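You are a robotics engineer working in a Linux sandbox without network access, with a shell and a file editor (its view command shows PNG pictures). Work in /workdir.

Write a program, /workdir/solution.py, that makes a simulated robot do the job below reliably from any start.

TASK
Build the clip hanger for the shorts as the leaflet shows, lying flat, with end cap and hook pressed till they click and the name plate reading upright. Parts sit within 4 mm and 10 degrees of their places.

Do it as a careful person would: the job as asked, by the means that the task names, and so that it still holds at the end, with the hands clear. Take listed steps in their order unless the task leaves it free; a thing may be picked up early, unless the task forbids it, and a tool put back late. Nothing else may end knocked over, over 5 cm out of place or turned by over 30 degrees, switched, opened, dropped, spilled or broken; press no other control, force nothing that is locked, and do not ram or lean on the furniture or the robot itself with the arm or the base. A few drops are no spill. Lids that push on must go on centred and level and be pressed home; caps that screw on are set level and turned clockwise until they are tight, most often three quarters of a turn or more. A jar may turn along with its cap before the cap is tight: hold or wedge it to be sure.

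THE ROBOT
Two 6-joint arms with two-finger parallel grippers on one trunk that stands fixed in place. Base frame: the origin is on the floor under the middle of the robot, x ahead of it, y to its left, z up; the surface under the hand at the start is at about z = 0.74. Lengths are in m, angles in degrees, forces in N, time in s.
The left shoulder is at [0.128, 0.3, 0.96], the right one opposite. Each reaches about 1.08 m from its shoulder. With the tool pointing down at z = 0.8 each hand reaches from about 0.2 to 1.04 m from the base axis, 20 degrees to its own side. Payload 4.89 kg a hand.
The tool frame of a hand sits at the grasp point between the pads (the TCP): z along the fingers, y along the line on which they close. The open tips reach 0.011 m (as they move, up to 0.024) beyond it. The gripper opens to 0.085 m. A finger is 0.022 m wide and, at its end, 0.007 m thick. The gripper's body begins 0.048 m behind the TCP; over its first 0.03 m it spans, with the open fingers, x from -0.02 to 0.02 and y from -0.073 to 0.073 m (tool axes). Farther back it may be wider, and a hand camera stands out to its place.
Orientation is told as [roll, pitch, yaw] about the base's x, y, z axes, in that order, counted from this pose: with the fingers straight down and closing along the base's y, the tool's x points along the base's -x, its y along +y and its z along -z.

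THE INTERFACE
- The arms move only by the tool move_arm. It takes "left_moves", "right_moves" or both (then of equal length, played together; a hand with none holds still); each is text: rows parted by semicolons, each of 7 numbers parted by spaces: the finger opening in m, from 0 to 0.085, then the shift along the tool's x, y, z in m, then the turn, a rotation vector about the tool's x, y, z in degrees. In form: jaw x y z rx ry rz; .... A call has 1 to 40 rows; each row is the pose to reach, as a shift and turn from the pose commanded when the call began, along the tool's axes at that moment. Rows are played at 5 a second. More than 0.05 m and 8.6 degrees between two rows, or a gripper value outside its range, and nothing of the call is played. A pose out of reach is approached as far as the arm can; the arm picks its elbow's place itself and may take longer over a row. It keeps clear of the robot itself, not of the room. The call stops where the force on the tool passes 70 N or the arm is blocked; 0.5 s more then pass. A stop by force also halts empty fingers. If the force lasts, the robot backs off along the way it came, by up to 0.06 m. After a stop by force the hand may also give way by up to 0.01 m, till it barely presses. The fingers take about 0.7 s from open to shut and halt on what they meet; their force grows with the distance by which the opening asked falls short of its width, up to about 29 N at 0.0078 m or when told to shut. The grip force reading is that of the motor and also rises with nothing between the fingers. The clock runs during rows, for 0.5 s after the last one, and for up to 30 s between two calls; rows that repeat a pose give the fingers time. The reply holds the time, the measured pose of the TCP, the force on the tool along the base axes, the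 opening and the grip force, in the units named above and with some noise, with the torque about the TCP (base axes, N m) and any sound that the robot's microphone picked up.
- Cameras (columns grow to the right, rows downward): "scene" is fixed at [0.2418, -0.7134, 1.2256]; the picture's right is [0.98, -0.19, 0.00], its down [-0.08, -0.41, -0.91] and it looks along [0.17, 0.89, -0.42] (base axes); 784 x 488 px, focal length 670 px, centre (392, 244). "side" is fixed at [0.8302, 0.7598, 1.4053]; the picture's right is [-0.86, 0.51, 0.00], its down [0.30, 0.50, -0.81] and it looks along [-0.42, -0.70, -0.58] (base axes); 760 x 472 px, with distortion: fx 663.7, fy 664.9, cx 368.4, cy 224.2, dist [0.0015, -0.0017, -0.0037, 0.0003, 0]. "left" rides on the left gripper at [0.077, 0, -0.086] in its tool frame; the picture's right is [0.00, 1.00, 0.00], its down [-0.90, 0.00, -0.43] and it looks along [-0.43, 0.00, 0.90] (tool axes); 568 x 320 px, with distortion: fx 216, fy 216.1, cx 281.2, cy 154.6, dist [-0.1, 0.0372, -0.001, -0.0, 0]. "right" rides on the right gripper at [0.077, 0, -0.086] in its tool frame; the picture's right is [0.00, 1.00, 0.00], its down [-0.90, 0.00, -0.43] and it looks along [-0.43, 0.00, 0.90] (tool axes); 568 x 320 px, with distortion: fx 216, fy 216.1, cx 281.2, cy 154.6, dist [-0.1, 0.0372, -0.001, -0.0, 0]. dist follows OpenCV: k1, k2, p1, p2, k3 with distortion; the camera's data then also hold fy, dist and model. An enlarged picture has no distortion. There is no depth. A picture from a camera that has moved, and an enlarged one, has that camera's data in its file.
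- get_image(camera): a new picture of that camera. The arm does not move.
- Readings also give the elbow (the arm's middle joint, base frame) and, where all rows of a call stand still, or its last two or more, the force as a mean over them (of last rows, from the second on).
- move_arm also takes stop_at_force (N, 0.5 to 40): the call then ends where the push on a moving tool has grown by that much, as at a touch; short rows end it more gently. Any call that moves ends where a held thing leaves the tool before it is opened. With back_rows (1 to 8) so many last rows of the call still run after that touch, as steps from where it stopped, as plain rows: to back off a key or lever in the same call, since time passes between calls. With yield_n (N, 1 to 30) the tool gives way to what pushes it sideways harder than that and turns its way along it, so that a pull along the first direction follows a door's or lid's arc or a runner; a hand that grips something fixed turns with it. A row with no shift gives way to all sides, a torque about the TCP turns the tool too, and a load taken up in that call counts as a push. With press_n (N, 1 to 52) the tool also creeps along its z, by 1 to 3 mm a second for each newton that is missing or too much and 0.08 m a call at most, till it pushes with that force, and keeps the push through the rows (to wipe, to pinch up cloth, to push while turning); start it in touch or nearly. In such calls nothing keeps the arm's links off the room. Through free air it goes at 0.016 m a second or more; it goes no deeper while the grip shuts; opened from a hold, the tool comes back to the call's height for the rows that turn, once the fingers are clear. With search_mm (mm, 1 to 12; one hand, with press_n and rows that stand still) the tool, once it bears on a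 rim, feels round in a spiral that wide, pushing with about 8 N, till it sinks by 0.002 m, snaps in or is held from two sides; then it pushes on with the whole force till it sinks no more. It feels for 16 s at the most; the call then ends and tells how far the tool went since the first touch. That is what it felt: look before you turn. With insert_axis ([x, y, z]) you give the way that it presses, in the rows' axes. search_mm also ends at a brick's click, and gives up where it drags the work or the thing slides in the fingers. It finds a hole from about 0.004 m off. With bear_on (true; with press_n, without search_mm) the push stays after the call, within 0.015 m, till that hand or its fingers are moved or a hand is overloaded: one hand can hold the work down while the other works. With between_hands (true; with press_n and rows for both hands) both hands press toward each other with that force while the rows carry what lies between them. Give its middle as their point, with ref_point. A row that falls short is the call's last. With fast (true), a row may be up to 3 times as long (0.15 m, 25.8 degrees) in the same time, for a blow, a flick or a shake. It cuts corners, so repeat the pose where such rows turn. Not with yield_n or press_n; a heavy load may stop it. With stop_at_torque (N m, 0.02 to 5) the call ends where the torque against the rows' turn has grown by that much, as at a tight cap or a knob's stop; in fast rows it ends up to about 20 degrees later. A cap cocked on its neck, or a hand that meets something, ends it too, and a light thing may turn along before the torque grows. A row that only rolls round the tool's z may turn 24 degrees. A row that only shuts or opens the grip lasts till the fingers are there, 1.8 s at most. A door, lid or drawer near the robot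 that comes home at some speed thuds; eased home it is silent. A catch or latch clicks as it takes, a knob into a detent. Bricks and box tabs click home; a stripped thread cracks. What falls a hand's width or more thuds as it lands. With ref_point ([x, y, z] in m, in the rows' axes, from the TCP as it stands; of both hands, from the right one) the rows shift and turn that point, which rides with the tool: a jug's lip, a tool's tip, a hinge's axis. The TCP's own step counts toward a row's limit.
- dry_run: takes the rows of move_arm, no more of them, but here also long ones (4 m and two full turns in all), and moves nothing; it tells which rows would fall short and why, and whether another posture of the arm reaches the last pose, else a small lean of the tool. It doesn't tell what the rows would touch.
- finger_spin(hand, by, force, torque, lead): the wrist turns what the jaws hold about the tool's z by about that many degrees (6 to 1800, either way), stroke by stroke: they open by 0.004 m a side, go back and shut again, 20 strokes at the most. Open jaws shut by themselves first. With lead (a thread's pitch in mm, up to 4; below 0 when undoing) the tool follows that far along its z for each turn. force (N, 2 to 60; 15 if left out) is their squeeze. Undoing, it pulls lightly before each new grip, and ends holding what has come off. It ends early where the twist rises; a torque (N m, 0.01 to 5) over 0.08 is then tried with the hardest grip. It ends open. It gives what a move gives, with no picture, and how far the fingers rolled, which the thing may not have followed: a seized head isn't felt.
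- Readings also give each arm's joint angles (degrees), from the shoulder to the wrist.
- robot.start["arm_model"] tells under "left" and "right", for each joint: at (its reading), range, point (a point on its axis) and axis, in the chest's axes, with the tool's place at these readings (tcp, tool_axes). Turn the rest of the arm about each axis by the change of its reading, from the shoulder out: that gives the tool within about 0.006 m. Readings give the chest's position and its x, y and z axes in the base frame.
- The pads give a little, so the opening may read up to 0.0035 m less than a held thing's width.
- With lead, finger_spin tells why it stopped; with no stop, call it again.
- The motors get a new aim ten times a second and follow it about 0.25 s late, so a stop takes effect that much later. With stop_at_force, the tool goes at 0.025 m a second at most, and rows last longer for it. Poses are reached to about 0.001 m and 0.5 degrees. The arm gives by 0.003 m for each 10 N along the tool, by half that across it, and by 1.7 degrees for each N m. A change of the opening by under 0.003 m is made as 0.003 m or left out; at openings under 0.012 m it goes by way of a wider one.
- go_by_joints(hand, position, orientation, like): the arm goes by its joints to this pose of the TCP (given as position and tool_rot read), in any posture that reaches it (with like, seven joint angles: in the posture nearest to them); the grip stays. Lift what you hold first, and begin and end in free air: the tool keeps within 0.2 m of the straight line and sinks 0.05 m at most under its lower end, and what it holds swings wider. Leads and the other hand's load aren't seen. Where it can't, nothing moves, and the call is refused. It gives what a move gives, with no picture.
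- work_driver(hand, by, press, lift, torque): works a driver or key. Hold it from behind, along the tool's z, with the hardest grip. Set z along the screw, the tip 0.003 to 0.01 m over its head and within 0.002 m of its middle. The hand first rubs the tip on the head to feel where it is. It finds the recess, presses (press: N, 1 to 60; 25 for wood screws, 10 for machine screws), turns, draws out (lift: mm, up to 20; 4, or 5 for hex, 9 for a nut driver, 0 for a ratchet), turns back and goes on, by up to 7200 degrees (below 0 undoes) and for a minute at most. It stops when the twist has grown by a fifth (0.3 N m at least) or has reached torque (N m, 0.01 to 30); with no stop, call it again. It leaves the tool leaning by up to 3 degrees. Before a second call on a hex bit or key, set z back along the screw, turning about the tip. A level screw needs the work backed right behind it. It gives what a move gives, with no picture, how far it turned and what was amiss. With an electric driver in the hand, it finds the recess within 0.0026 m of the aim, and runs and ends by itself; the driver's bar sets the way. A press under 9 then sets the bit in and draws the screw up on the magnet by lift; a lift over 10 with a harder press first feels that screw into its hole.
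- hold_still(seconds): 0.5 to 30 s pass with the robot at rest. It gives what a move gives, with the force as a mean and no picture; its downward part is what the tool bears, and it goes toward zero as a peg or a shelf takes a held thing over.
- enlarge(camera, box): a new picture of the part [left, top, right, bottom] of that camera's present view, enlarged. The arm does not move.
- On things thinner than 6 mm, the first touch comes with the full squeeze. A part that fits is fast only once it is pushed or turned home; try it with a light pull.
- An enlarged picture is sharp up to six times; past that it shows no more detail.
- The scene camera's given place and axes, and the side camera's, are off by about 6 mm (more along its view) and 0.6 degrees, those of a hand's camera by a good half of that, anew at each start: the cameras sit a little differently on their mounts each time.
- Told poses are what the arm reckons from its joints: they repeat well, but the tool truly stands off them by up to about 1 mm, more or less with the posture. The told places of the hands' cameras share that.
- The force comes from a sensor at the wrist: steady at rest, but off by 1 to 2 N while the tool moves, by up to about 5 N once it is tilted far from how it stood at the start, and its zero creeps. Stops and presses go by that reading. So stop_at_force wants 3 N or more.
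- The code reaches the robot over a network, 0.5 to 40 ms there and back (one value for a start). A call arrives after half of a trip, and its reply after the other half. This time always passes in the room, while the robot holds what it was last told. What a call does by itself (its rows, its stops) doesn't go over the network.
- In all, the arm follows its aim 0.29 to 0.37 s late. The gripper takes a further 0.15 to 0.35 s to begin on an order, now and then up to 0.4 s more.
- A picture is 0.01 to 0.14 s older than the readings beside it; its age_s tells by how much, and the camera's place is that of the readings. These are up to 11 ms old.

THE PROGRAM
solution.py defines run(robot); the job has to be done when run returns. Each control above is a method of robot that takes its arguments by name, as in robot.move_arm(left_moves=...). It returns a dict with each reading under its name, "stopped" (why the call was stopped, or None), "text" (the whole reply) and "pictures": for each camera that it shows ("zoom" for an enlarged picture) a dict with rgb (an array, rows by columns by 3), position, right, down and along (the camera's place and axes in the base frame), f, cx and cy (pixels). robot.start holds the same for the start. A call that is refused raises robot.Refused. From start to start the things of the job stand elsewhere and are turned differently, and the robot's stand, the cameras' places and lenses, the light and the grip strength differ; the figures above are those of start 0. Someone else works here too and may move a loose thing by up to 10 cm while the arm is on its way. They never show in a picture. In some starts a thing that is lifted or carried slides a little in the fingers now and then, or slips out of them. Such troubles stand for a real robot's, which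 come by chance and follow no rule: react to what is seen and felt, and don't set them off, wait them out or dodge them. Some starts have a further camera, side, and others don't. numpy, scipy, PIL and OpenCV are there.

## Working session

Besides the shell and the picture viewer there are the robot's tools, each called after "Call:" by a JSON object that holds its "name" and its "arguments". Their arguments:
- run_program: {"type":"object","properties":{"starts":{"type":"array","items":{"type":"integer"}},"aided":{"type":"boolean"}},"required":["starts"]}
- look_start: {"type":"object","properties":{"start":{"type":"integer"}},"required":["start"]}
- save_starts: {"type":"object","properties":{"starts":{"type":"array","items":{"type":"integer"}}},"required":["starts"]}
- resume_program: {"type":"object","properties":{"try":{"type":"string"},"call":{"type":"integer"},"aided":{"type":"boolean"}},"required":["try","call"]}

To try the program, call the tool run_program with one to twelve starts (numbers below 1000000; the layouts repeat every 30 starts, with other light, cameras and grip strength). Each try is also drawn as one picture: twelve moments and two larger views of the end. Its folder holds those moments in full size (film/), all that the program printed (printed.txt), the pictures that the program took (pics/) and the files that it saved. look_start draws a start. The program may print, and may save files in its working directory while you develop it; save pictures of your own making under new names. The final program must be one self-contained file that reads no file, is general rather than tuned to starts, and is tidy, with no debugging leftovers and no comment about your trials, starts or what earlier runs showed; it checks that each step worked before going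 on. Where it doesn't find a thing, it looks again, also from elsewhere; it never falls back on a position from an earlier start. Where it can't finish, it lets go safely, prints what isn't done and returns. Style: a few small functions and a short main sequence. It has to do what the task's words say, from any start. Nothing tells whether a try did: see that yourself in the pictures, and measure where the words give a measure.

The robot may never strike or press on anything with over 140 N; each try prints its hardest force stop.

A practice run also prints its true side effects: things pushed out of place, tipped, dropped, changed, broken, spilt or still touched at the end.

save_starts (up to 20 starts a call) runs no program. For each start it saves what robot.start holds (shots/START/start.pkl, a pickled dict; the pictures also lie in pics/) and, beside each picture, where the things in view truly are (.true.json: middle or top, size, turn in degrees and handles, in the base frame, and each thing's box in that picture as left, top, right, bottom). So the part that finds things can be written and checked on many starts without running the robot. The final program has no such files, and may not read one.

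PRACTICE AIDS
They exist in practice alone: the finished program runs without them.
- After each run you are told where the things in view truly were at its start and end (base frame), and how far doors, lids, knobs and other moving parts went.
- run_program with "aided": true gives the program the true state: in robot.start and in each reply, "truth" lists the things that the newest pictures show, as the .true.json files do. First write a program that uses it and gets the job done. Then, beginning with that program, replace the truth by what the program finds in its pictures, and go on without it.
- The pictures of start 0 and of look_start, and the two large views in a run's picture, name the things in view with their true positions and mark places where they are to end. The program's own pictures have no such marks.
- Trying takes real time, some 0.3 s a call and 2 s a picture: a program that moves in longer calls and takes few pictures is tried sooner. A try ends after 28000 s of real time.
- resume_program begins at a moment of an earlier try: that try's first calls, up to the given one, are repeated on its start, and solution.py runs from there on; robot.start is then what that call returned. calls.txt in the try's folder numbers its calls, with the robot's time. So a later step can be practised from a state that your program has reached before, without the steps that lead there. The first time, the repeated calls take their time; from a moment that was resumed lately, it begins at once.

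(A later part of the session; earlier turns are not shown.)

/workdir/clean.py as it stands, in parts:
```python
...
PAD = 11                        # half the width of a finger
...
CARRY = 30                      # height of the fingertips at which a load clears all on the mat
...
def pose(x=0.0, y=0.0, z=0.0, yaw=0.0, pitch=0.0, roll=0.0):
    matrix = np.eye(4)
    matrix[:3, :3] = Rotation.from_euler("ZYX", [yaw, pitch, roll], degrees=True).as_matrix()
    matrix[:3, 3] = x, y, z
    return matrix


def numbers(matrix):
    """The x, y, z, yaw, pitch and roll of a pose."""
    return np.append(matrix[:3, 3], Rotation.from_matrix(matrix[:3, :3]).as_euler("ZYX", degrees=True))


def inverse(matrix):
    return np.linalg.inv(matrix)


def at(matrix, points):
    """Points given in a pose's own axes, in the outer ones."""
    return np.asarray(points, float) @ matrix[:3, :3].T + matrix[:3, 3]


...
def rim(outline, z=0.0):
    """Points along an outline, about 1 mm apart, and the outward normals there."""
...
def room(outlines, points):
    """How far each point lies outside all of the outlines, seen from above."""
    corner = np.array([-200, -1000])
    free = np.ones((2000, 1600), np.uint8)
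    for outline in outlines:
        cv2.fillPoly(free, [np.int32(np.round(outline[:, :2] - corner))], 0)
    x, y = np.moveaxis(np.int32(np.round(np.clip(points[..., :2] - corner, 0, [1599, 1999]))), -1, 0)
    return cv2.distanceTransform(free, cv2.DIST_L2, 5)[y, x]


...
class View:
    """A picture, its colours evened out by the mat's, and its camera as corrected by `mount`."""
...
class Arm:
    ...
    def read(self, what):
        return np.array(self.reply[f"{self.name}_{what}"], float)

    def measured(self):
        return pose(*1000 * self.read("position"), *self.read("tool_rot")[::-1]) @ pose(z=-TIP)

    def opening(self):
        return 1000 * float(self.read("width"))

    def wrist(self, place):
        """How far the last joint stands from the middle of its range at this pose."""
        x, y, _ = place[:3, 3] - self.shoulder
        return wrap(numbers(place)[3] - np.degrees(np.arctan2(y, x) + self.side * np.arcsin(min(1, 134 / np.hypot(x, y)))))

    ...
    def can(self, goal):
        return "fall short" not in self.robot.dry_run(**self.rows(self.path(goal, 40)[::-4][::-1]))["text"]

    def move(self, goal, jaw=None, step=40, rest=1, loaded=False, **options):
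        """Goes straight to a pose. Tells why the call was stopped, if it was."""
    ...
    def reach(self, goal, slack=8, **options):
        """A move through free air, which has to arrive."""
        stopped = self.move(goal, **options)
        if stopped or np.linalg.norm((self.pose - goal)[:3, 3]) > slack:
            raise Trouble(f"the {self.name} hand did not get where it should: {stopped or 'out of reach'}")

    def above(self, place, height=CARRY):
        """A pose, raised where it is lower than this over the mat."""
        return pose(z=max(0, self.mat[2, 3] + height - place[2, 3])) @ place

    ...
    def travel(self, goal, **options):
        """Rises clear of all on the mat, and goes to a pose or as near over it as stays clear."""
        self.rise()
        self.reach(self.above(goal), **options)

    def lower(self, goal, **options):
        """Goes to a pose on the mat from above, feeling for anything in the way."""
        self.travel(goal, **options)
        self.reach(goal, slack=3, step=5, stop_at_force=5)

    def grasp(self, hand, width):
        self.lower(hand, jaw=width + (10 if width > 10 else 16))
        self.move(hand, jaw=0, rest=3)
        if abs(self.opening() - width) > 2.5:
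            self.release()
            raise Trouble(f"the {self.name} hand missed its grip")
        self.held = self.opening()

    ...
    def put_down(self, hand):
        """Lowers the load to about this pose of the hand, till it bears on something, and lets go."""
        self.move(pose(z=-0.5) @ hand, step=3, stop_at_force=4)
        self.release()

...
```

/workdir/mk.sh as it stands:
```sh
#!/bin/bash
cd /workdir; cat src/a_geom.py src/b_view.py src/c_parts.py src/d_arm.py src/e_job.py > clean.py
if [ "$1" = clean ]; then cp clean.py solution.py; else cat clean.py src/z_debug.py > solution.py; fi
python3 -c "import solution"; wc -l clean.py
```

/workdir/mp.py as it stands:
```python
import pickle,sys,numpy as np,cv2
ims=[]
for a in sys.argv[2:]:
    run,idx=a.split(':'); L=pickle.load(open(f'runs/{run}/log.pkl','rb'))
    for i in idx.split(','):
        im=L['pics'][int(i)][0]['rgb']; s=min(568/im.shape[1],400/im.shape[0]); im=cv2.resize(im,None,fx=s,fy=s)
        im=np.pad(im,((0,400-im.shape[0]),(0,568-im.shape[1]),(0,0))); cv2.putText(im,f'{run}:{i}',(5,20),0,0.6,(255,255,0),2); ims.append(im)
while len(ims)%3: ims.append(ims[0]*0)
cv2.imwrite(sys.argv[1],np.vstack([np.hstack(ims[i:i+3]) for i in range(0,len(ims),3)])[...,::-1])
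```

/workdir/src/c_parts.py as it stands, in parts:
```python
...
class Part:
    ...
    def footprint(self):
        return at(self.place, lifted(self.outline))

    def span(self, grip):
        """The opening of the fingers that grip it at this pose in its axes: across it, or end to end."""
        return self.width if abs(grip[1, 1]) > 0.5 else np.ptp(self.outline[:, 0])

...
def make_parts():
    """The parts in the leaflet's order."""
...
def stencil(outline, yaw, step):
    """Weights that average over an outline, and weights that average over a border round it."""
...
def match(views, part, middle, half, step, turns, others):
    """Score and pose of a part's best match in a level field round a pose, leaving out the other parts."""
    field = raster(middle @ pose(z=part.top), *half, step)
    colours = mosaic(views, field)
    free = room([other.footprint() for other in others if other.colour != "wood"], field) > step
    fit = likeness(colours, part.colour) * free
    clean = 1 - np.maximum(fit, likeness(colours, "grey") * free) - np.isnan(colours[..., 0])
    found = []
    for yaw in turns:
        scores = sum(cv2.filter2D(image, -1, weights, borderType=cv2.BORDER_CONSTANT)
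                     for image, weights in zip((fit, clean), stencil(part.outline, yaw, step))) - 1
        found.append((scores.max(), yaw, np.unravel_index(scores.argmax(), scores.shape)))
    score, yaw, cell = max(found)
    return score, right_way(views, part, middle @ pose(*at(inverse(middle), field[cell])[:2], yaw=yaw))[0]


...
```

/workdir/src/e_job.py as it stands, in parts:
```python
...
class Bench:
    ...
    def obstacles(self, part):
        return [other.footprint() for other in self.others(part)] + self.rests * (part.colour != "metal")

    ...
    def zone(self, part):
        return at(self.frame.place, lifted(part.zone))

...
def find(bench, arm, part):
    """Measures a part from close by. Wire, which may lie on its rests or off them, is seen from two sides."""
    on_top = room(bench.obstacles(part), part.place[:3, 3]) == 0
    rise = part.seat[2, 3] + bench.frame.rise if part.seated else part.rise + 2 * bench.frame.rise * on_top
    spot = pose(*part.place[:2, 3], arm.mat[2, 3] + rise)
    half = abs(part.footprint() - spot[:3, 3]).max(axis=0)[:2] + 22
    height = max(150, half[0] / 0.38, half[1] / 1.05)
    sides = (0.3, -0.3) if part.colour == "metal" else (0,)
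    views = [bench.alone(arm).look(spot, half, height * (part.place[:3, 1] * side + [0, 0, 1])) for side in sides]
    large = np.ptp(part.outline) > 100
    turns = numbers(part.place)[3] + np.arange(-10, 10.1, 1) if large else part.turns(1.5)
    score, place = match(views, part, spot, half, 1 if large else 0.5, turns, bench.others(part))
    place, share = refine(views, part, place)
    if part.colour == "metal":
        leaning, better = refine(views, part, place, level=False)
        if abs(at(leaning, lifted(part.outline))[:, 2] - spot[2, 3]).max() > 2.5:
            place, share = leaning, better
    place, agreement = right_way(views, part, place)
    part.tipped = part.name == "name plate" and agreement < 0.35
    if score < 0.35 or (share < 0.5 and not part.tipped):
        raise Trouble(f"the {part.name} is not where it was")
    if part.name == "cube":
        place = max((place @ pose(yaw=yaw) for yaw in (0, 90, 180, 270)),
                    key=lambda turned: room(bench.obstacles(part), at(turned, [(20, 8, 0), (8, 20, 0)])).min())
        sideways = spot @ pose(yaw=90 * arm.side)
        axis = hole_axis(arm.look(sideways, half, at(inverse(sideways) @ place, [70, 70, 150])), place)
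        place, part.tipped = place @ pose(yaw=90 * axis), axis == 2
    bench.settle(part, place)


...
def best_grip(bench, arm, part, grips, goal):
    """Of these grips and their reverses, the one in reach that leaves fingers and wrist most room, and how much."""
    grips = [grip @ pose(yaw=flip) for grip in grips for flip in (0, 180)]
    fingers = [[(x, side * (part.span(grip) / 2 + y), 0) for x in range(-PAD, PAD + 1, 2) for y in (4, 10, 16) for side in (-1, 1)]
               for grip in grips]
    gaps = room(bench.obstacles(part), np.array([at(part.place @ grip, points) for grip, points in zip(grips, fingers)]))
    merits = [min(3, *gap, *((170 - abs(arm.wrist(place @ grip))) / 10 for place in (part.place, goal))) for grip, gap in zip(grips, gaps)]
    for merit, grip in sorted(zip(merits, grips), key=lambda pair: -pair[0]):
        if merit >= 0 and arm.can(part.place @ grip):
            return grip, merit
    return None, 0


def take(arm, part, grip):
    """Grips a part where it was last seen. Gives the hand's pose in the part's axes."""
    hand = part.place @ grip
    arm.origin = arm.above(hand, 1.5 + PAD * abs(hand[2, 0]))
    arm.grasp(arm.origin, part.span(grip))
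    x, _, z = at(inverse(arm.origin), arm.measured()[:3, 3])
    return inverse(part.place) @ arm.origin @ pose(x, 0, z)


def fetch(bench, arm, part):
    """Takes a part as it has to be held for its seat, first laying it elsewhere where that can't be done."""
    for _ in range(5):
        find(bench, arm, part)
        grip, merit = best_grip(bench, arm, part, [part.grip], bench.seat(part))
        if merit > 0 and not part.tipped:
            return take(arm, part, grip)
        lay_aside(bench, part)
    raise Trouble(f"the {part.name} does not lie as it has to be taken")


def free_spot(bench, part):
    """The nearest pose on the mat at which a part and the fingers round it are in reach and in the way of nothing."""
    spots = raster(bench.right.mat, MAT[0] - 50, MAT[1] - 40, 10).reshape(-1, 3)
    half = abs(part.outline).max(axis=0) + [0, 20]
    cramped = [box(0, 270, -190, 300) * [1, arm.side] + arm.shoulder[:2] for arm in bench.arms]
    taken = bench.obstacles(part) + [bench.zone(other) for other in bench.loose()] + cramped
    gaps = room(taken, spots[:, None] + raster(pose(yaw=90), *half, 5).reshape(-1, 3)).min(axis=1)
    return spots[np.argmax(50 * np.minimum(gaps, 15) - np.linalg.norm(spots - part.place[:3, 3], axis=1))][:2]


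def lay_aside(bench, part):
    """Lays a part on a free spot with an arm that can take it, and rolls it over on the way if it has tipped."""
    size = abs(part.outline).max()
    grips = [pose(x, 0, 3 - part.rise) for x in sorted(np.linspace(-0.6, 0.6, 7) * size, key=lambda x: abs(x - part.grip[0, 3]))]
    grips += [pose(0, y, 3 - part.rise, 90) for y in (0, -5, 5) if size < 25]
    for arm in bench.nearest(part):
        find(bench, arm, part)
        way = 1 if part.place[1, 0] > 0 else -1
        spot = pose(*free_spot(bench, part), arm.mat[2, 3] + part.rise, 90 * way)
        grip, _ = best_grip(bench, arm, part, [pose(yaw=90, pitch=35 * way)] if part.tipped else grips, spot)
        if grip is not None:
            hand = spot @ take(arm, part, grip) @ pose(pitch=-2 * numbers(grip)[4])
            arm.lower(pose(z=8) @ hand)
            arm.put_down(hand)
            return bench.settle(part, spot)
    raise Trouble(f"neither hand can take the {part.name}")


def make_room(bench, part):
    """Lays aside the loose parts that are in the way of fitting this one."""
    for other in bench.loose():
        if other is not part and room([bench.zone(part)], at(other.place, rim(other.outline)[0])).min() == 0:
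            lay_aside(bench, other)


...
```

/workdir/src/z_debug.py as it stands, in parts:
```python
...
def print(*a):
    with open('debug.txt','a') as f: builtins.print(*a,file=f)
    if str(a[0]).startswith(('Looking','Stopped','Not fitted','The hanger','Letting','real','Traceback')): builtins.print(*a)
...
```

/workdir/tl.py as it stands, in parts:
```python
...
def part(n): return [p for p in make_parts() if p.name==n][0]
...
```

View /workdir/pics/m.png

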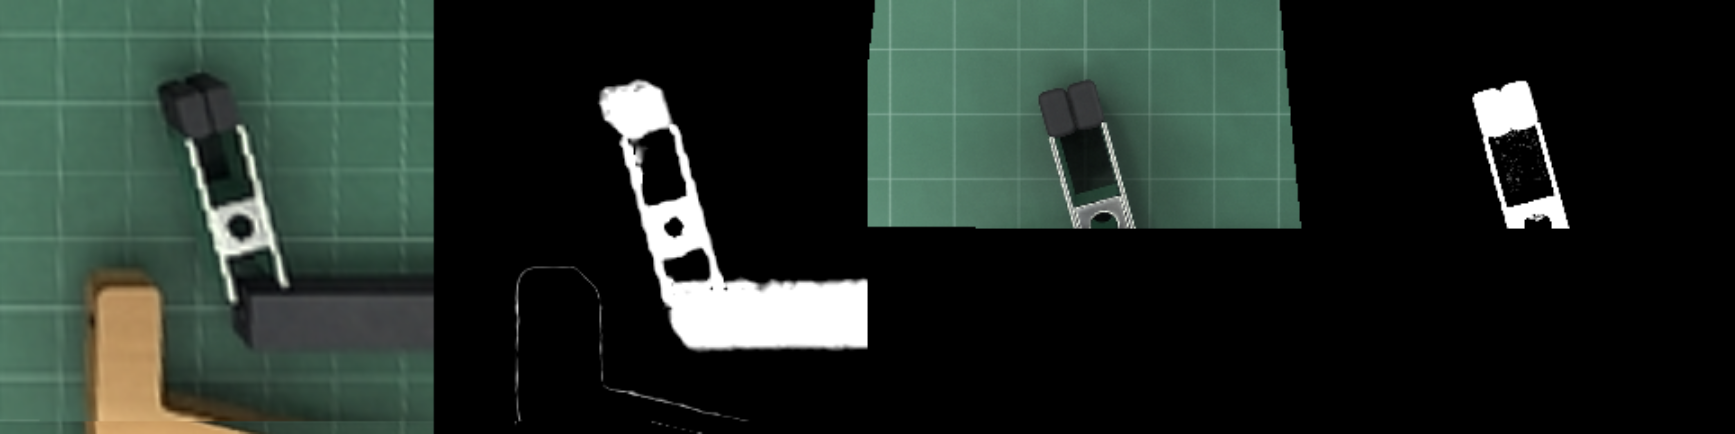

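```bash
cd /workdir; mkdir -p old/v26; cp src/*.py old/v26/; python3 - <<'E'
import re
def sub(f,a,b,n=1):
    s=open(f).read(); assert s.count(a)==n,(f,a,s.count(a)); open(f,'w').write(s.replace(a,b))
sub('src/a_geom.py','''    """How far each point lies outside all of the outlines, seen from above."""''','''    """How far each point lies outside all of the outlines, seen from above; within one, that is below 0."""''')
sub('src/a_geom.py','''    return cv2.distanceTransform(free, cv2.DIST_L2, 5)[y, x]''','''    return (cv2.distanceTransform(free, cv2.DIST_L2, 5) - cv2.distanceTransform(1 - free, cv2.DIST_L2, 5))[y, x]''')
c='src/c_parts.py'
sub(c,'''    def span(self, grip):''','''    def overlap(self, outlines):
        """How deep it reaches into any of these outlines, seen from above."""
        return -room(outlines, at(self.place, rim(self.outline)[0])).min()

    def span(self, grip):''')
sub(c,'''                     for image, weights in zip((fit, clean), stencil(part.outline, yaw, step))) - 1''','''                     for image, weights in zip((fit, 1.5 * clean), stencil(part.outline, yaw, step))) - 1.5''')
d='src/d_arm.py'
sub(d,'''    def grasp(self, hand, width):
        self.lower(hand, jaw=width + (10 if width > 10 else 16))
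        self.move(hand, jaw=0, rest=3)
        if abs(self.opening() - width) > 2.5:
''','''    def grasp(self, hand, width):
        """Grips something of about this width at a pose, or as near over it as the fingertips get."""
        self.travel(hand, jaw=width + (10 if width > 10 else 16))
        touched = self.move(hand, step=5, stop_at_force=5)
        self.move(self.pose if touched else hand, jaw=0, rest=3)
        if not 0.55 * width < self.opening() < width + 2.5:
''')
e='src/e_job.py'
sub(e,"part.place[:3, 3]) == 0\n","part.place[:3, 3]) < 0\n")
sub(e,'''    part.tipped = part.name == "name plate" and agreement < 0.35
    if score < 0.35 or (share < 0.5 and not part.tipped):
''','''    part.tipped = agreement < 0.35 if part.name == "name plate" else "clip" in part.name and score < 0.7
    doubtful = share < 0.5 or part.tipped
    if score < 0.3 or (doubtful and (part.seated or np.linalg.norm((place - spot)[:3, 3]) > 15)):
''')
sub(e,'''    merits = [min(3, *gap, *((170 - abs(arm.wrist(place @ grip))) / 10 for place in (part.place, goal))) for grip, gap in zip(grips, gaps)]
    for merit, grip in sorted(zip(merits, grips), key=lambda pair: -pair[0]):
        if merit >= 0 and arm.can(part.place @ grip):
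            return grip, merit
    return None, 0
''','''    spare = np.array([170 - max(abs(arm.wrist(place @ grip)) for place in (part.place, goal)) for grip in grips])
    merits = np.minimum(gaps.min(axis=1), spare / 10).clip(max=3)
    for n in np.argsort(-merits, kind="stable"):
        if spare[n] > 0 and arm.can(part.place @ grips[n]):
            return grips[n], merits[n]
    return None, 0
''')
sub(e,'''    hand = part.place @ grip
    arm.origin = arm.above(hand, 1.5 + PAD * abs(hand[2, 0]))
    arm.grasp(arm.origin, part.span(grip))
    x, _, z = at(inverse(arm.origin), arm.measured()[:3, 3])
    return inverse(part.place) @ arm.origin @ pose(x, 0, z)
''','''    arm.grasp(part.place @ grip, part.span(grip))
    arm.origin = arm.pose
    x, _, z = at(inverse(part.place @ grip), arm.measured()[:3, 3])
    return grip @ pose(x, 0, z)
''')
sub(e,'''        if merit > 0 and not part.tipped:
''','''        leaning = part.colour != "metal" and part.overlap(bench.obstacles(part)) > 3
        if merit > 0 and not part.tipped and not leaning:
''')
sub(e,"max(axis=0) + [0, 20]","max(axis=0) + [5, 20]")
sub(e,'''    grips = [pose(x, 0, 3 - part.rise) for x in sorted(np.linspace(-0.6, 0.6, 7) * size, key=lambda x: abs(x - part.grip[0, 3]))]
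''','''    along = sorted(np.linspace(-1, 1, 9) * min(size, 45), key=lambda x: abs(x - part.grip[0, 3]))
    grips = [pose(x, 0, 3 - part.rise) for x in along if cv2.pointPolygonTest(np.float32(part.outline), (x, 0), True) > -1]
''')
sub(e,'''[pose(yaw=90, pitch=35 * way)] if part.tipped else grips, spot)''','''[pose(z=2, yaw=90, pitch=35 * way)] * bool(part.tipped) + grips, spot)''')
sub(e,'''            arm.lower(pose(z=8) @ hand)
            arm.put_down(hand)
''','''            for place in (arm.pose, hand):
                arm.reach(pose(z=CARRY) @ place)
            arm.put_down(hand)
''')
sub(e,"room([bench.zone(part)], at(other.place, rim(other.outline)[0])).min() == 0","other.overlap([bench.zone(part)]) > 0")
E
./mk.sh; cat > t23.py <<'E'
import pickle,numpy as np,cv2,glob,sys,re
import clean
from clean import *
np.set_printoptions(suppress=True,precision=1)
for run in sys.argv[1:]:
    L=pickle.load(open(f'runs/{run}/log.pkl','rb'))
    old=[(m[1],float(m[2])) for l in open(f'runs/{run}/debug.txt') if (m:=re.match(r'  find (.*?) \(\w+\) pic \d+ sc ([-\d.]+)',l))]
    P={p.name:p for p in make_parts()}
    for (name,arm,n0,n1,before,after,mat,t,seated,others),(nm,sc) in zip(L['finds'],old):
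        if name in('frame','sleeve') and sc>0.87 or n1==n0: continue
        p=P[name]; O=[]
        for n,pl in others: P[n].place=pl; O.append(P[n])
        p.place=before
        views=[View(*L['pics'][i]) for i in range(n0,n0+(2 if p.colour=='metal' else 1))]
        spot=pose(*before[:2,3],after[2,3] if p.colour!='metal' else mat[2,3]+p.rise); half=abs(p.footprint()-spot[:3,3]).max(axis=0)[:2]+22
        large=np.ptp(p.outline)>100
        turns=numbers(before)[3]+np.arange(-10,10.1,1) if large else p.turns(1.5)
        s,pl=match(views,p,spot,half,1 if large else .5,turns,O)
        d=np.linalg.norm((pl-after)[:2,3])
        if s<0.7 or sc-s>0.05 or d>2: print(run,name,n0,'old',sc,'new',round(s,2),'d',round(d,1),flush=True)
E
(python3 t23.py 026_start{0,1,2,3,4,5} 024_start{0,3,8} > /tmp/a.txt &
python3 t23.py 026_start{6,7,9,15,17,18} 024_start{10,13,19} > /tmp/b.txt; wait); cat /tmp/a.txt /tmp/b.txt
```

```text
863 clean.py
026_start0 right clip 21 old 0.76 new 0.7 d 1.7
026_start0 rod 52 old 0.61 new 0.5 d 9.1
026_start1 end cap 32 old 0.59 new 0.46 d 1.9
026_start1 right clip 38 old 0.53 new 0.31 d 9.5
026_start1 end cap 48 old 0.79 new 0.77 d 3.4
026_start1 right clip 54 old 0.54 new 0.31 d 9.6
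026_start2 name plate 66 old 0.0 new 0.0 d 16.5
026_start3 sleeve 18 old 0.0 new 0.0 d 15.0
026_start3 left clip 48 old 0.96 new 0.96 d 2.1
026_start3 left clip 74 old 0.96 new 0.95 d 2.1
026_start4 right clip 34 old 0.99 new 0.98 d 2.6
026_start4 frame 40 old 0.8 new 0.75 d 0.6
026_start4 right clip 42 old 0.98 new 0.98 d 2.1
026_start4 right clip 48 old 0.98 new 0.97 d 2.8
026_start4 right clip 49 old 0.98 new 0.98 d 2.7
026_start4 right clip 55 old 0.97 new 0.96 d 5.0
026_start5 rod 48 old 0.58 new 0.62 d 4.7
024_start0 right clip 21 old 0.76 new 0.7 d 1.6
024_start8 right clip 21 old 0.11 new 0.01 d 29.7
026_start6 rod 48 old 0.51 new 0.41 d 10.0
026_start6 rod 58 old 0.47 new 0.37 d 8.9
026_start6 rod 68 old 0.49 new 0.53 d 10.2
026_start6 rod 78 old 0.46 new 0.34 d 8.7
026_start6 rod 88 old 0.45 new 0.39 d 7.1
026_start17 rod 58 old 0.58 new 0.58 d 8.9
026_start17 rod 67 old 0.58 new 0.55 d 9.0
026_start18 rod 51 old 0.78 new 0.76 d 4.3
```

```bash
cd /workdir; grep "pic 21 " runs/026_start0/debug.txt runs/024_start0/debug.txt | cut -c1-250; grep "survey right clip" runs/026_start0/debug.txt | head -1;  python3 mp.py pics/m.png 026_start0:21 024_start8:21 024_start7:91
```

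```text
runs/026_start0/debug.txt:  find right clip (right) pic 21 sc 0.76 ag 0.86 [225.9 -75.  753.6 -93.9   0.   -0. ] 0.96 | true [226. -75. 754.] yaw 176.0 tilt 0 z [746. 762.] | seat err 
runs/024_start0/debug.txt:  find right clip (right) pic 21 sc 0.76 ag 0.87 [226.2 -75.1 753.7 -93.9   0.   -0. ] 0.98 | true [226. -75. 754.] yaw 176.0 tilt 0 z [746. 762.] | seat err 
   survey right clip 0.88 [371.9 286.  -67.5]
```

View /workdir/pics/m.png

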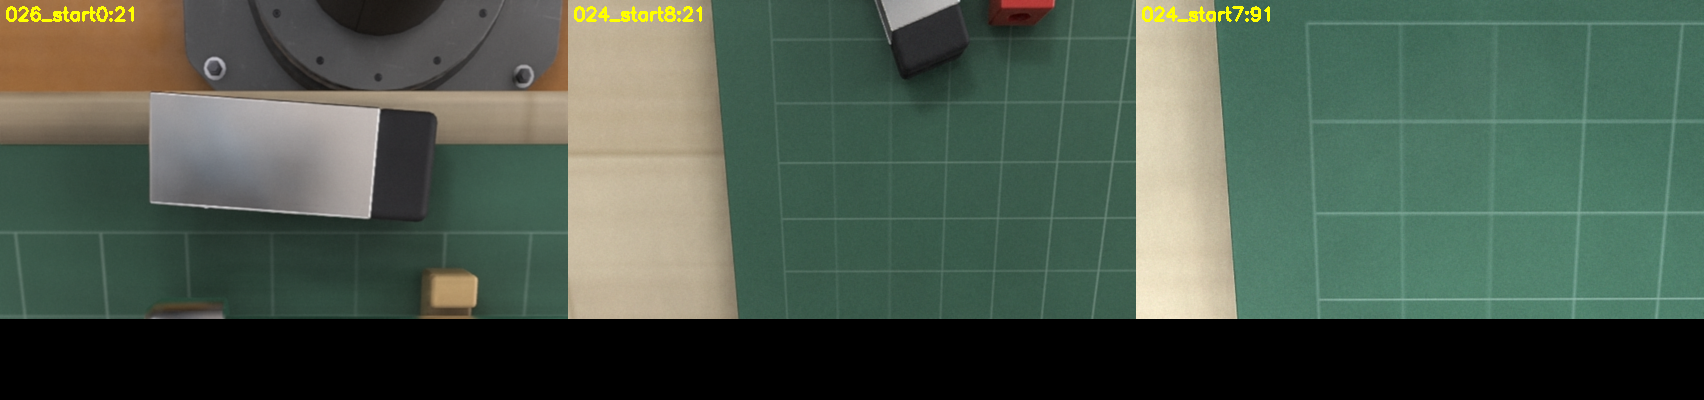

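```bash
cd /workdir; python3 - <<'E'
def sub(f,a,b,n=1):
    s=open(f).read(); assert s.count(a)==n,(f,a,s.count(a)); open(f,'w').write(s.replace(a,b))
e='src/e_job.py'
sub(e,'''"clip" in part.name and score < 0.7
    doubtful = share < 0.5 or part.tipped
    if score < 0.3 or (doubtful and (part.seated or np.linalg.norm((place - spot)[:3, 3]) > 15)):
''','''"clip" in part.name and max(score, share) < 0.75
    plain = score > 0.25 and share > 0.5 and not part.tipped
    askew = score > 0.35 and not part.seated and np.linalg.norm((place - spot)[:3, 3]) < 15
    if not plain and not askew:
''')
E
./mk.sh; cat clean.py src/z_debug.py src/t_drop.py > solution.py
```

```text
864 clean.py
```

Call:
{"name": "run_program", "arguments": {"starts": [1,3,4,6,17,8,10,11,12,13,14,16], "aided": true}}

```text
start 1: the program ran to its end; ended at 707 s after 379 calls; force stops 0; side effects: none; picture: runs/027_start1/film.png
truly, at the start (base frame, m): waistband clip middle [0.433, 0.311, 0.754], turned -167.0 degrees; waistband clip middle [0.389, -0.377, 0.752], turned -42.0 degrees; non-slip sleeve middle [0.367, 0.01, 0.754], turned 176.0 degrees; hanger rod middle [0.312, -0.039, 0.759], turned -180.0 degrees; size cube middle [0.46, -0.26, 0.754], turned -90.0 degrees; name plate middle [0.539, -0.333, 0.752], turned 133.0 degrees; rod end cap middle [0.372, 0.23, 0.753], turned 90.0 degrees; swivel hook middle [0.584, 0.22, 0.756], turned -90.0 degrees; wooden hanger frame middle [0.49, -0.02, 0.754], turned -90.0 degrees; green project board middle [0.482, -0.02, 0.75], turned -90.0 degrees; clip hanger leaflet middle [0.815, 0.003, 0.873], turned -89.0 degrees
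truly, at the end (base frame, m): waistband clip middle [0.438, 0.1, 0.754], turned -91.0 degrees; waistband clip middle [0.436, -0.144, 0.754], turned -91.0 degrees; non-slip sleeve middle [0.447, -0.022, 0.754], turned -9.0 degrees; hanger rod middle [0.448, -0.024, 0.753], turned 180.0 degrees; size cube middle [0.547, -0.022, 0.754], turned 89.0 degrees; name plate middle [0.509, -0.022, 0.763], turned -90.0 degrees; rod end cap middle [0.449, 0.142, 0.753], turned 4.0 degrees; swivel hook middle [0.579, -0.023, 0.754], turned -90.0 degrees
drop sleeve
Looking again: the right hand lost its load
drop right clip
Looking again: the right hand lost its load
drop hook
Looking again: the left hand lost its load
drop name plate
Looking again: the right hand lost its load
The hanger is built.
real 1043 moves 275 pics 80

start 3: the program ran to its end; ended at 705 s after 381 calls; force stops 0; side effects: none; picture: runs/027_start3/film.png
truly, at the start (base frame, m): waistband clip middle [0.65, 0.167, 0.754], turned -15.0 degrees; waistband clip middle [0.513, -0.199, 0.754], turned -33.0 degrees; non-slip sleeve middle [0.367, 0.06, 0.754], turned -176.0 degrees; hanger rod middle [0.312, 0.01, 0.759], turned -180.0 degrees; size cube middle [0.46, -0.21, 0.754], turned -90.0 degrees; name plate middle [0.507, -0.305, 0.752], turned 16.0 degrees; rod end cap middle [0.372, 0.28, 0.753], turned 90.0 degrees; swivel hook middle [0.584, 0.27, 0.756], turned -90.0 degrees; clip hanger leaflet middle [0.825, 0.029, 0.873], turned -94.0 degrees; wooden hanger frame middle [0.49, 0.03, 0.754], turned -90.0 degrees; green project board middle [0.482, 0.03, 0.75], turned -90.0 degrees
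truly, at the end (base frame, m): waistband clip middle [0.439, 0.151, 0.754], turned -90.0 degrees; waistband clip middle [0.438, -0.093, 0.754], turned -90.0 degrees; non-slip sleeve middle [0.448, 0.029, 0.754], turned -9.0 degrees; hanger rod middle [0.449, 0.026, 0.753], turned -180.0 degrees; size cube middle [0.548, 0.029, 0.754], turned 90.0 degrees; name plate middle [0.51, 0.029, 0.763], turned -90.0 degrees; rod end cap middle [0.449, 0.192, 0.753], turned 0.0 degrees; swivel hook middle [0.58, 0.028, 0.754], turned -90.0 degrees
drop sleeve
Looking again: the right hand lost its load
drop right clip
Looking again: the right hand lost its load
drop left clip
Looking again: the left hand lost its load
drop end cap
Looking again: the left hand lost its load
drop name plate
Looking again: the right hand lost its load
The hanger is built.
real 1020 moves 276 pics 81

start 4: the program ran to its end; ended at 971 s after 576 calls; force stops 0; side effects: none; picture: runs/027_start4/film.png
truly, at the start (base frame, m): waistband clip middle [0.643, 0.261, 0.754], turned 151.0 degrees; waistband clip middle [0.733, -0.199, 0.754], turned -50.0 degrees; non-slip sleeve middle [0.467, -0.04, 0.754], turned 171.0 degrees; hanger rod middle [0.412, -0.09, 0.759], turned -180.0 degrees; size cube middle [0.56, -0.31, 0.754], turned -90.0 degrees; name plate middle [0.693, -0.342, 0.752], turned -120.0 degrees; rod end cap middle [0.472, 0.18, 0.753], turned 90.0 degrees; swivel hook middle [0.684, 0.17, 0.756], turned -90.0 degrees; wooden hanger frame middle [0.59, -0.07, 0.754], turned -90.0 degrees; green project board middle [0.582, -0.07, 0.75], turned -90.0 degrees
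truly, at the end (base frame, m): waistband clip middle [0.539, 0.054, 0.754], turned -92.0 degrees; waistband clip middle [0.532, -0.191, 0.754], turned -92.0 degrees; non-slip sleeve middle [0.546, -0.07, 0.754], turned -6.0 degrees; hanger rod middle [0.546, -0.073, 0.753], turned 178.0 degrees; size cube middle [0.645, -0.073, 0.754], turned 88.0 degrees; name plate middle [0.608, -0.072, 0.763], turned -92.0 degrees; rod end cap middle [0.551, 0.093, 0.753], turned -2.0 degrees; swivel hook middle [0.678, -0.074, 0.754], turned -92.0 degrees
drop right clip
Looking again: the right hand lost its load
Looking again: the part does not go in
Looking again: the part does not go in
Looking again: the right clip is off its place
Looking again: the right hand lost its load
Looking again: the sleeve is off its place
drop hook
Looking again: the left hand lost its load
The hanger is built.
real 1462 moves 457 pics 98

start 6: the program ran to its end; ended at 694 s after 368 calls; force stops 0; side effects: none; picture: runs/027_start6/film.png
truly, at the start (base frame, m): waistband clip middle [0.558, 0.253, 0.754], turned 164.0 degrees; waistband clip middle [0.595, -0.259, 0.754], turned -26.0 degrees; non-slip sleeve middle [0.367, -0.04, 0.754], turned 172.0 degrees; hanger rod middle [0.312, -0.09, 0.759], turned -180.0 degrees; size cube middle [0.46, -0.31, 0.754], turned -90.0 degrees; name plate middle [0.665, -0.249, 0.752], turned 79.0 degrees; rod end cap middle [0.372, 0.18, 0.753], turned 90.0 degrees; swivel hook middle [0.584, 0.17, 0.756], turned -90.0 degrees; clip hanger leaflet middle [0.823, -0.101, 0.873], turned -94.0 degrees; wooden hanger frame middle [0.49, -0.07, 0.754], turned -90.0 degrees; green project board middle [0.482, -0.07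, 0.75], turned -90.0 degrees
truly, at the end (base frame, m): waistband clip middle [0.438, 0.052, 0.754], turned -90.0 degrees; waistband clip middle [0.439, -0.193, 0.754], turned -90.0 degrees; non-slip sleeve middle [0.449, -0.071, 0.754], turned -7.0 degrees; hanger rod middle [0.449, -0.073, 0.753], turned -180.0 degrees; size cube middle [0.548, -0.07, 0.754], turned 90.0 degrees; name plate middle [0.511, -0.07, 0.763], turned -90.0 degrees; rod end cap middle [0.449, 0.093, 0.753], turned 0.0 degrees; swivel hook middle [0.581, -0.071, 0.754], turned -90.0 degrees; blue denim shorts middle [0.517, 0.82, 0.745], its own corners (two of the hem, then the upper outer ends) [[0.755, 1.136, 0.753], [0.754, 0.504, 0.748], [0.276, 0.622, 0.747], [0.276, 1.015, 0.757]], the middle of its top edge [0.275, 0.82, 0.744], 100% lying open
drop right clip
Looking again: the right hand lost its load
drop rod
Looking again: the right hand lost its load
drop cube
Looking again: the right hand lost its load
drop hook
Looking again: the left hand lost its load
The hanger is built.
real 1022 moves 269 pics 81

start 17: the program ran to its end; ended at 825 s after 447 calls; force stops 0; side effects: none; picture: runs/027_start17/film.png
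truly, at the start (base frame, m): waistband clip middle [0.348, 0.126, 0.754], turned -42.0 degrees; waistband clip middle [0.564, -0.363, 0.754], turned 138.0 degrees; non-slip sleeve middle [0.367, -0.04, 0.754], turned -179.0 degrees; hanger rod middle [0.312, -0.089, 0.759], turned -180.0 degrees; size cube middle [0.46, -0.31, 0.754], turned -90.0 degrees; name plate middle [0.453, -0.247, 0.752], turned -169.0 degrees; rod end cap middle [0.372, 0.18, 0.753], turned 90.0 degrees; swivel hook middle [0.584, 0.17, 0.756], turned -90.0 degrees; clip hanger leaflet middle [0.802, -0.121, 0.873], turned -90.0 degrees; wooden hanger frame middle [0.49, -0.07, 0.754], turned -90.0 degrees; green project board middle [0.482, -0.07, 0.75], turned -90.0 degrees
truly, at the end (base frame, m): waistband clip middle [0.439, 0.051, 0.754], turned -90.0 degrees; waistband clip middle [0.437, -0.194, 0.754], turned -90.0 degrees; non-slip sleeve middle [0.448, -0.071, 0.754], turned -7.0 degrees; hanger rod middle [0.449, -0.074, 0.753], turned 180.0 degrees; size cube middle [0.547, -0.072, 0.754], turned -90.0 degrees; name plate middle [0.511, -0.072, 0.763], turned -91.0 degrees; rod end cap middle [0.45, 0.092, 0.753], turned 0.0 degrees; swivel hook middle [0.58, -0.072, 0.754], turned -90.0 degrees; blue denim shorts middle [0.516, 0.82, 0.745], its own corners (two of the hem, then the upper outer ends) [[0.754, 1.137, 0.753], [0.754, 0.504, 0.748], [0.275, 0.622, 0.747], [0.276, 1.015, 0.757]], the middle of its top edge [0.275, 0.821, 0.744], 100% lying open
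drop right clip
Looking again: the right hand lost its load
drop rod
Looking again: the right hand lost its load
Looking again: the right clip is off its place
Looking again: the right hand lost its load
drop end cap
Looking again: the left hand lost its load
drop name plate
Looking again: the right hand lost its load
The hanger is built.
real 1239 moves 320 pics 102

start 8: the program ran to its end; ended at 676 s after 360 calls; force stops 0; side effects: none; picture: runs/027_start8/film.png
truly, at the start (base frame, m): waistband clip middle [0.321, 0.245, 0.754], turned 78.0 degrees; waistband clip middle [0.518, -0.263, 0.754], turned 106.0 degrees; non-slip sleeve middle [0.367, 0.06, 0.754], turned -179.0 degrees; hanger rod middle [0.312, 0.01, 0.759], turned -180.0 degrees; size cube middle [0.46, -0.21, 0.754], turned -90.0 degrees; name plate middle [0.643, -0.174, 0.752], turned 15.0 degrees; rod end cap middle [0.372, 0.28, 0.753], turned 90.0 degrees; swivel hook middle [0.584, 0.27, 0.756], turned -90.0 degrees; clip hanger leaflet middle [0.813, 0.061, 0.873], turned -89.0 degrees; wooden hanger frame middle [0.49, 0.03, 0.754], turned -90.0 degrees; green project board middle [0.482, 0.03, 0.75], turned -90.0 degrees
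truly, at the end (base frame, m): waistband clip middle [0.439, 0.15, 0.754], turned -90.0 degrees; waistband clip middle [0.438, -0.094, 0.754], turned -90.0 degrees; non-slip sleeve middle [0.448, 0.028, 0.754], turned -3.0 degrees; hanger rod middle [0.449, 0.026, 0.753], turned 180.0 degrees; size cube middle [0.548, 0.028, 0.754], turned 90.0 degrees; name plate middle [0.511, 0.028, 0.763], turned -90.0 degrees; rod end cap middle [0.45, 0.192, 0.753], turned 179.0 degrees; swivel hook middle [0.58, 0.027, 0.754], turned -90.0 degrees
drop rod
Looking again: the right hand lost its load
drop end cap
Looking again: the left hand lost its load
drop cube
Looking again: the right hand lost its load
drop name plate
Looking again: the right hand lost its load
The hanger is built.
real 1041 moves 264 pics 78

start 10: the program ran to its end; ended at 743 s after 408 calls; force stops 0; side effects: none; picture: runs/027_start10/film.png
truly, at the start (base frame, m): waistband clip middle [0.374, 0.336, 0.752], turned -35.0 degrees; waistband clip middle [0.469, -0.204, 0.754], turned -94.0 degrees; non-slip sleeve middle [0.367, 0.01, 0.754], turned 177.0 degrees; hanger rod middle [0.312, -0.04, 0.759], turned -180.0 degrees; size cube middle [0.46, -0.26, 0.754], turned -90.0 degrees; name plate middle [0.552, -0.232, 0.752], turned -123.0 degrees; rod end cap middle [0.372, 0.23, 0.753], turned 90.0 degrees; swivel hook middle [0.584, 0.22, 0.756], turned -90.0 degrees; wooden hanger frame middle [0.49, -0.02, 0.754], turned -90.0 degrees; green project board middle [0.482, -0.02, 0.75], turned -90.0 degrees; clip hanger leaflet middle [0.823, -0.036, 0.873], turned -89.0 degrees
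truly, at the end (base frame, m): waistband clip middle [0.439, 0.1, 0.754], turned -90.0 degrees; waistband clip middle [0.438, -0.145, 0.754], turned -90.0 degrees; non-slip sleeve middle [0.448, -0.023, 0.754], turned -8.0 degrees; hanger rod middle [0.449, -0.026, 0.753], turned -180.0 degrees; size cube middle [0.548, -0.024, 0.754], turned -142.0 degrees; name plate middle [0.511, -0.023, 0.763], turned -90.0 degrees; rod end cap middle [0.45, 0.14, 0.753], turned 0.0 degrees; swivel hook middle [0.581, -0.024, 0.754], turned -90.0 degrees
drop sleeve
Looking again: the right hand lost its load
drop rod
Looking again: the right hand lost its load
drop end cap
Looking again: the left hand lost its load
drop cube
Looking again: the right hand lost its load
drop name plate
Looking again: the right hand lost its load
The hanger is built.
real 1101 moves 293 pics 90

start 11: the program ran to its end; ended at 703 s after 373 calls; force stops 0; side effects: none; picture: runs/027_start11/film.png
truly, at the start (base frame, m): waistband clip middle [0.382, 0.187, 0.754], turned 4.0 degrees; waistband clip middle [0.55, -0.209, 0.754], turned 134.0 degrees; non-slip sleeve middle [0.317, 0.01, 0.754], turned 179.0 degrees; hanger rod middle [0.262, -0.039, 0.759], turned -180.0 degrees; size cube middle [0.41, -0.26, 0.754], turned -90.0 degrees; name plate middle [0.36, -0.274, 0.752], turned 155.0 degrees; rod end cap middle [0.322, 0.23, 0.753], turned 90.0 degrees; swivel hook middle [0.534, 0.22, 0.756], turned -90.0 degrees; clip hanger leaflet middle [0.762, 0.039, 0.873], turned -92.0 degrees
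truly, at the end (base frame, m): waistband clip middle [0.388, 0.101, 0.754], turned -90.0 degrees; waistband clip middle [0.388, -0.144, 0.754], turned -90.0 degrees; non-slip sleeve middle [0.398, -0.021, 0.754], turned -7.0 degrees; hanger rod middle [0.398, -0.024, 0.753], turned -180.0 degrees; size cube middle [0.497, -0.021, 0.754], turned 90.0 degrees; name plate middle [0.46, -0.021, 0.763], turned -90.0 degrees; rod end cap middle [0.398, 0.142, 0.753], turned 0.0 degrees; swivel hook middle [0.53, -0.021, 0.754], turned -90.0 degrees
drop end cap
Looking again: the left hand lost its load
drop cube
Looking again: the right hand lost its load
drop hook
Looking again: the left hand lost its load
drop name plate
Looking again: the right hand lost its load
The hanger is built.
real 996 moves 272 pics 80

start 12: the program ran to its end; ended at 650 s after 346 calls; force stops 0; side effects: none; picture: runs/027_start12/film.png
truly, at the start (base frame, m): waistband clip middle [0.532, 0.301, 0.754], turned -91.0 degrees; waistband clip middle [0.642, -0.346, 0.754], turned 26.0 degrees; non-slip sleeve middle [0.417, 0.01, 0.754], turned 178.0 degrees; hanger rod middle [0.362, -0.039, 0.759], turned -180.0 degrees; size cube middle [0.51, -0.26, 0.754], turned -90.0 degrees; name plate middle [0.421, -0.158, 0.752], turned 169.0 degrees; rod end cap middle [0.422, 0.23, 0.753], turned 90.0 degrees; swivel hook middle [0.634, 0.22, 0.756], turned -90.0 degrees; wooden hanger frame middle [0.54, -0.02, 0.754], turned -90.0 degrees; green project board middle [0.532, -0.02, 0.75], turned -90.0 degrees; clip hanger leaflet middle [0.86, -0.086, 0.873], turned -88.0 degrees
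truly, at the end (base frame, m): waistband clip middle [0.487, 0.101, 0.754], turned -90.0 degrees; waistband clip middle [0.486, -0.143, 0.754], turned -90.0 degrees; non-slip sleeve middle [0.497, -0.021, 0.754], turned -8.0 degrees; hanger rod middle [0.497, -0.023, 0.753], turned -180.0 degrees; size cube middle [0.596, -0.021, 0.754], turned 90.0 degrees; name plate middle [0.559, -0.021, 0.763], turned -90.0 degrees; rod end cap middle [0.498, 0.143, 0.753], turned 0.0 degrees; swivel hook middle [0.629, -0.021, 0.754], turned -90.0 degrees
drop sleeve
Looking again: the right hand lost its load
drop right clip
Looking again: the right hand lost its load
drop hook
Looking again: the left hand lost its load
Looking again: the right hand lost its load
The hanger is built.
real 974 moves 252 pics 76

start 13: the program ran to its end; ended at 731 s after 393 calls; force stops 0; side effects: none; picture: runs/027_start13/film.png
truly, at the start (base frame, m): waistband clip middle [0.436, 0.291, 0.754], turned 58.0 degrees; waistband clip middle [0.644, -0.189, 0.754], turned -21.0 degrees; non-slip sleeve middle [0.367, 0.01, 0.754], turned 175.0 degrees; hanger rod middle [0.312, -0.04, 0.759], turned -180.0 degrees; size cube middle [0.46, -0.26, 0.754], turned -90.0 degrees; name plate middle [0.465, -0.301, 0.752], turned 46.0 degrees; rod end cap middle [0.372, 0.23, 0.753], turned 90.0 degrees; swivel hook middle [0.584, 0.22, 0.756], turned -90.0 degrees; wooden hanger frame middle [0.49, -0.02, 0.754], turned -90.0 degrees; green project board middle [0.482, -0.02, 0.75], turned -90.0 degrees; clip hanger leaflet middle [0.818, -0.034, 0.873], turned -85.0 degrees
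truly, at the end (base frame, m): waistband clip middle [0.437, 0.1, 0.754], turned -90.0 degrees; waistband clip middle [0.438, -0.145, 0.754], turned -90.0 degrees; non-slip sleeve middle [0.448, -0.023, 0.754], turned -8.0 degrees; hanger rod middle [0.448, -0.025, 0.753], turned -180.0 degrees; size cube middle [0.547, -0.022, 0.754], turned 90.0 degrees; name plate middle [0.51, -0.023, 0.763], turned -90.0 degrees; rod end cap middle [0.448, 0.141, 0.753], turned 0.0 degrees; swivel hook middle [0.58, -0.023, 0.754], turned -90.0 degrees
drop sleeve
Looking again: the right hand lost its load
drop left clip
Looking again: the left hand lost its load
drop rod
Looking again: the right hand lost its load
Looking again: the left hand lost its load
Looking again: the right hand lost its load
The hanger is built.
real 1101 moves 282 pics 86

start 14: the program ran to its end; ended at 647 s after 345 calls; force stops 0; side effects: none; picture: runs/027_start14/film.png
truly, at the start (base frame, m): waistband clip middle [0.365, 0.301, 0.754], turned 176.0 degrees; waistband clip middle [0.488, -0.326, 0.754], turned 74.0 degrees; non-slip sleeve middle [0.417, 0.01, 0.754], turned 179.0 degrees; hanger rod middle [0.362, -0.04, 0.759], turned -180.0 degrees; size cube middle [0.51, -0.26, 0.754], turned -90.0 degrees; name plate middle [0.68, -0.282, 0.752], turned 99.0 degrees; rod end cap middle [0.422, 0.23, 0.753], turned 90.0 degrees; swivel hook middle [0.634, 0.22, 0.756], turned -90.0 degrees; wooden hanger frame middle [0.54, -0.02, 0.754], turned -90.0 degrees; green project board middle [0.532, -0.02, 0.75], turned -90.0 degrees; clip hanger leaflet middle [0.863, 0.01, 0.873], turned -92.0 degrees
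truly, at the end (base frame, m): waistband clip middle [0.488, 0.101, 0.754], turned -90.0 degrees; waistband clip middle [0.488, -0.143, 0.754], turned -90.0 degrees; non-slip sleeve middle [0.498, -0.021, 0.754], turned -8.0 degrees; hanger rod middle [0.499, -0.024, 0.753], turned -180.0 degrees; size cube middle [0.598, -0.022, 0.754], turned -149.0 degrees; name plate middle [0.561, -0.021, 0.763], turned -90.0 degrees; rod end cap middle [0.499, 0.142, 0.753], turned 0.0 degrees; swivel hook middle [0.63, -0.022, 0.754], turned -90.0 degrees
Looking again: the right hand lost its load
drop end cap
Looking again: the left hand lost its load
drop cube
Looking again: the right hand lost its load
drop hook
Looking again: the left hand lost its load
The hanger is built.
real 971 moves 253 pics 75

start 16: the program ran to its end; ended at 624 s after 346 calls; force stops 0; side effects: none; picture: runs/027_start16/film.png
truly, at the start (base frame, m): waistband clip middle [0.584, 0.242, 0.754], turned 39.0 degrees; waistband clip middle [0.355, -0.344, 0.754], turned 60.0 degrees; non-slip sleeve middle [0.317, -0.04, 0.754], turned 177.0 degrees; hanger rod middle [0.262, -0.09, 0.759], turned -180.0 degrees; size cube middle [0.41, -0.31, 0.754], turned -90.0 degrees; name plate middle [0.551, -0.25, 0.752], turned 53.0 degrees; rod end cap middle [0.322, 0.18, 0.753], turned 90.0 degrees; swivel hook middle [0.534, 0.17, 0.756], turned -90.0 degrees; wooden hanger frame middle [0.44, -0.07, 0.754], turned -90.0 degrees; green project board middle [0.432, -0.07, 0.75], turned -90.0 degrees; clip hanger leaflet middle [0.759, -0.049, 0.873], turned -92.0 degrees
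truly, at the end (base frame, m): waistband clip middle [0.389, 0.05, 0.754], turned -90.0 degrees; waistband clip middle [0.388, -0.194, 0.754], turned -90.0 degrees; non-slip sleeve middle [0.398, -0.072, 0.754], turned -8.0 degrees; hanger rod middle [0.399, -0.074, 0.753], turned -180.0 degrees; size cube middle [0.498, -0.071, 0.754], turned 90.0 degrees; name plate middle [0.46, -0.07, 0.763], turned -90.0 degrees; rod end cap middle [0.399, 0.092, 0.753], turned 179.0 degrees; swivel hook middle [0.531, -0.071, 0.754], turned -90.0 degrees; blue denim shorts middle [0.467, 0.82, 0.745], its own corners (two of the hem, then the upper outer ends) [[0.705, 1.136, 0.753], [0.704, 0.504, 0.748], [0.226, 0.622, 0.747], [0.226, 1.015, 0.757]], the middle of its top edge [0.225, 0.82, 0.744], 100% lying open
drop sleeve
Looking again: the right hand lost its load
drop rod
Looking again: the right hand lost its load
Looking again: the left hand lost its load
drop name plate
Looking again: the right hand lost its load
The hanger is built.
real 957 moves 251 pics 77
```

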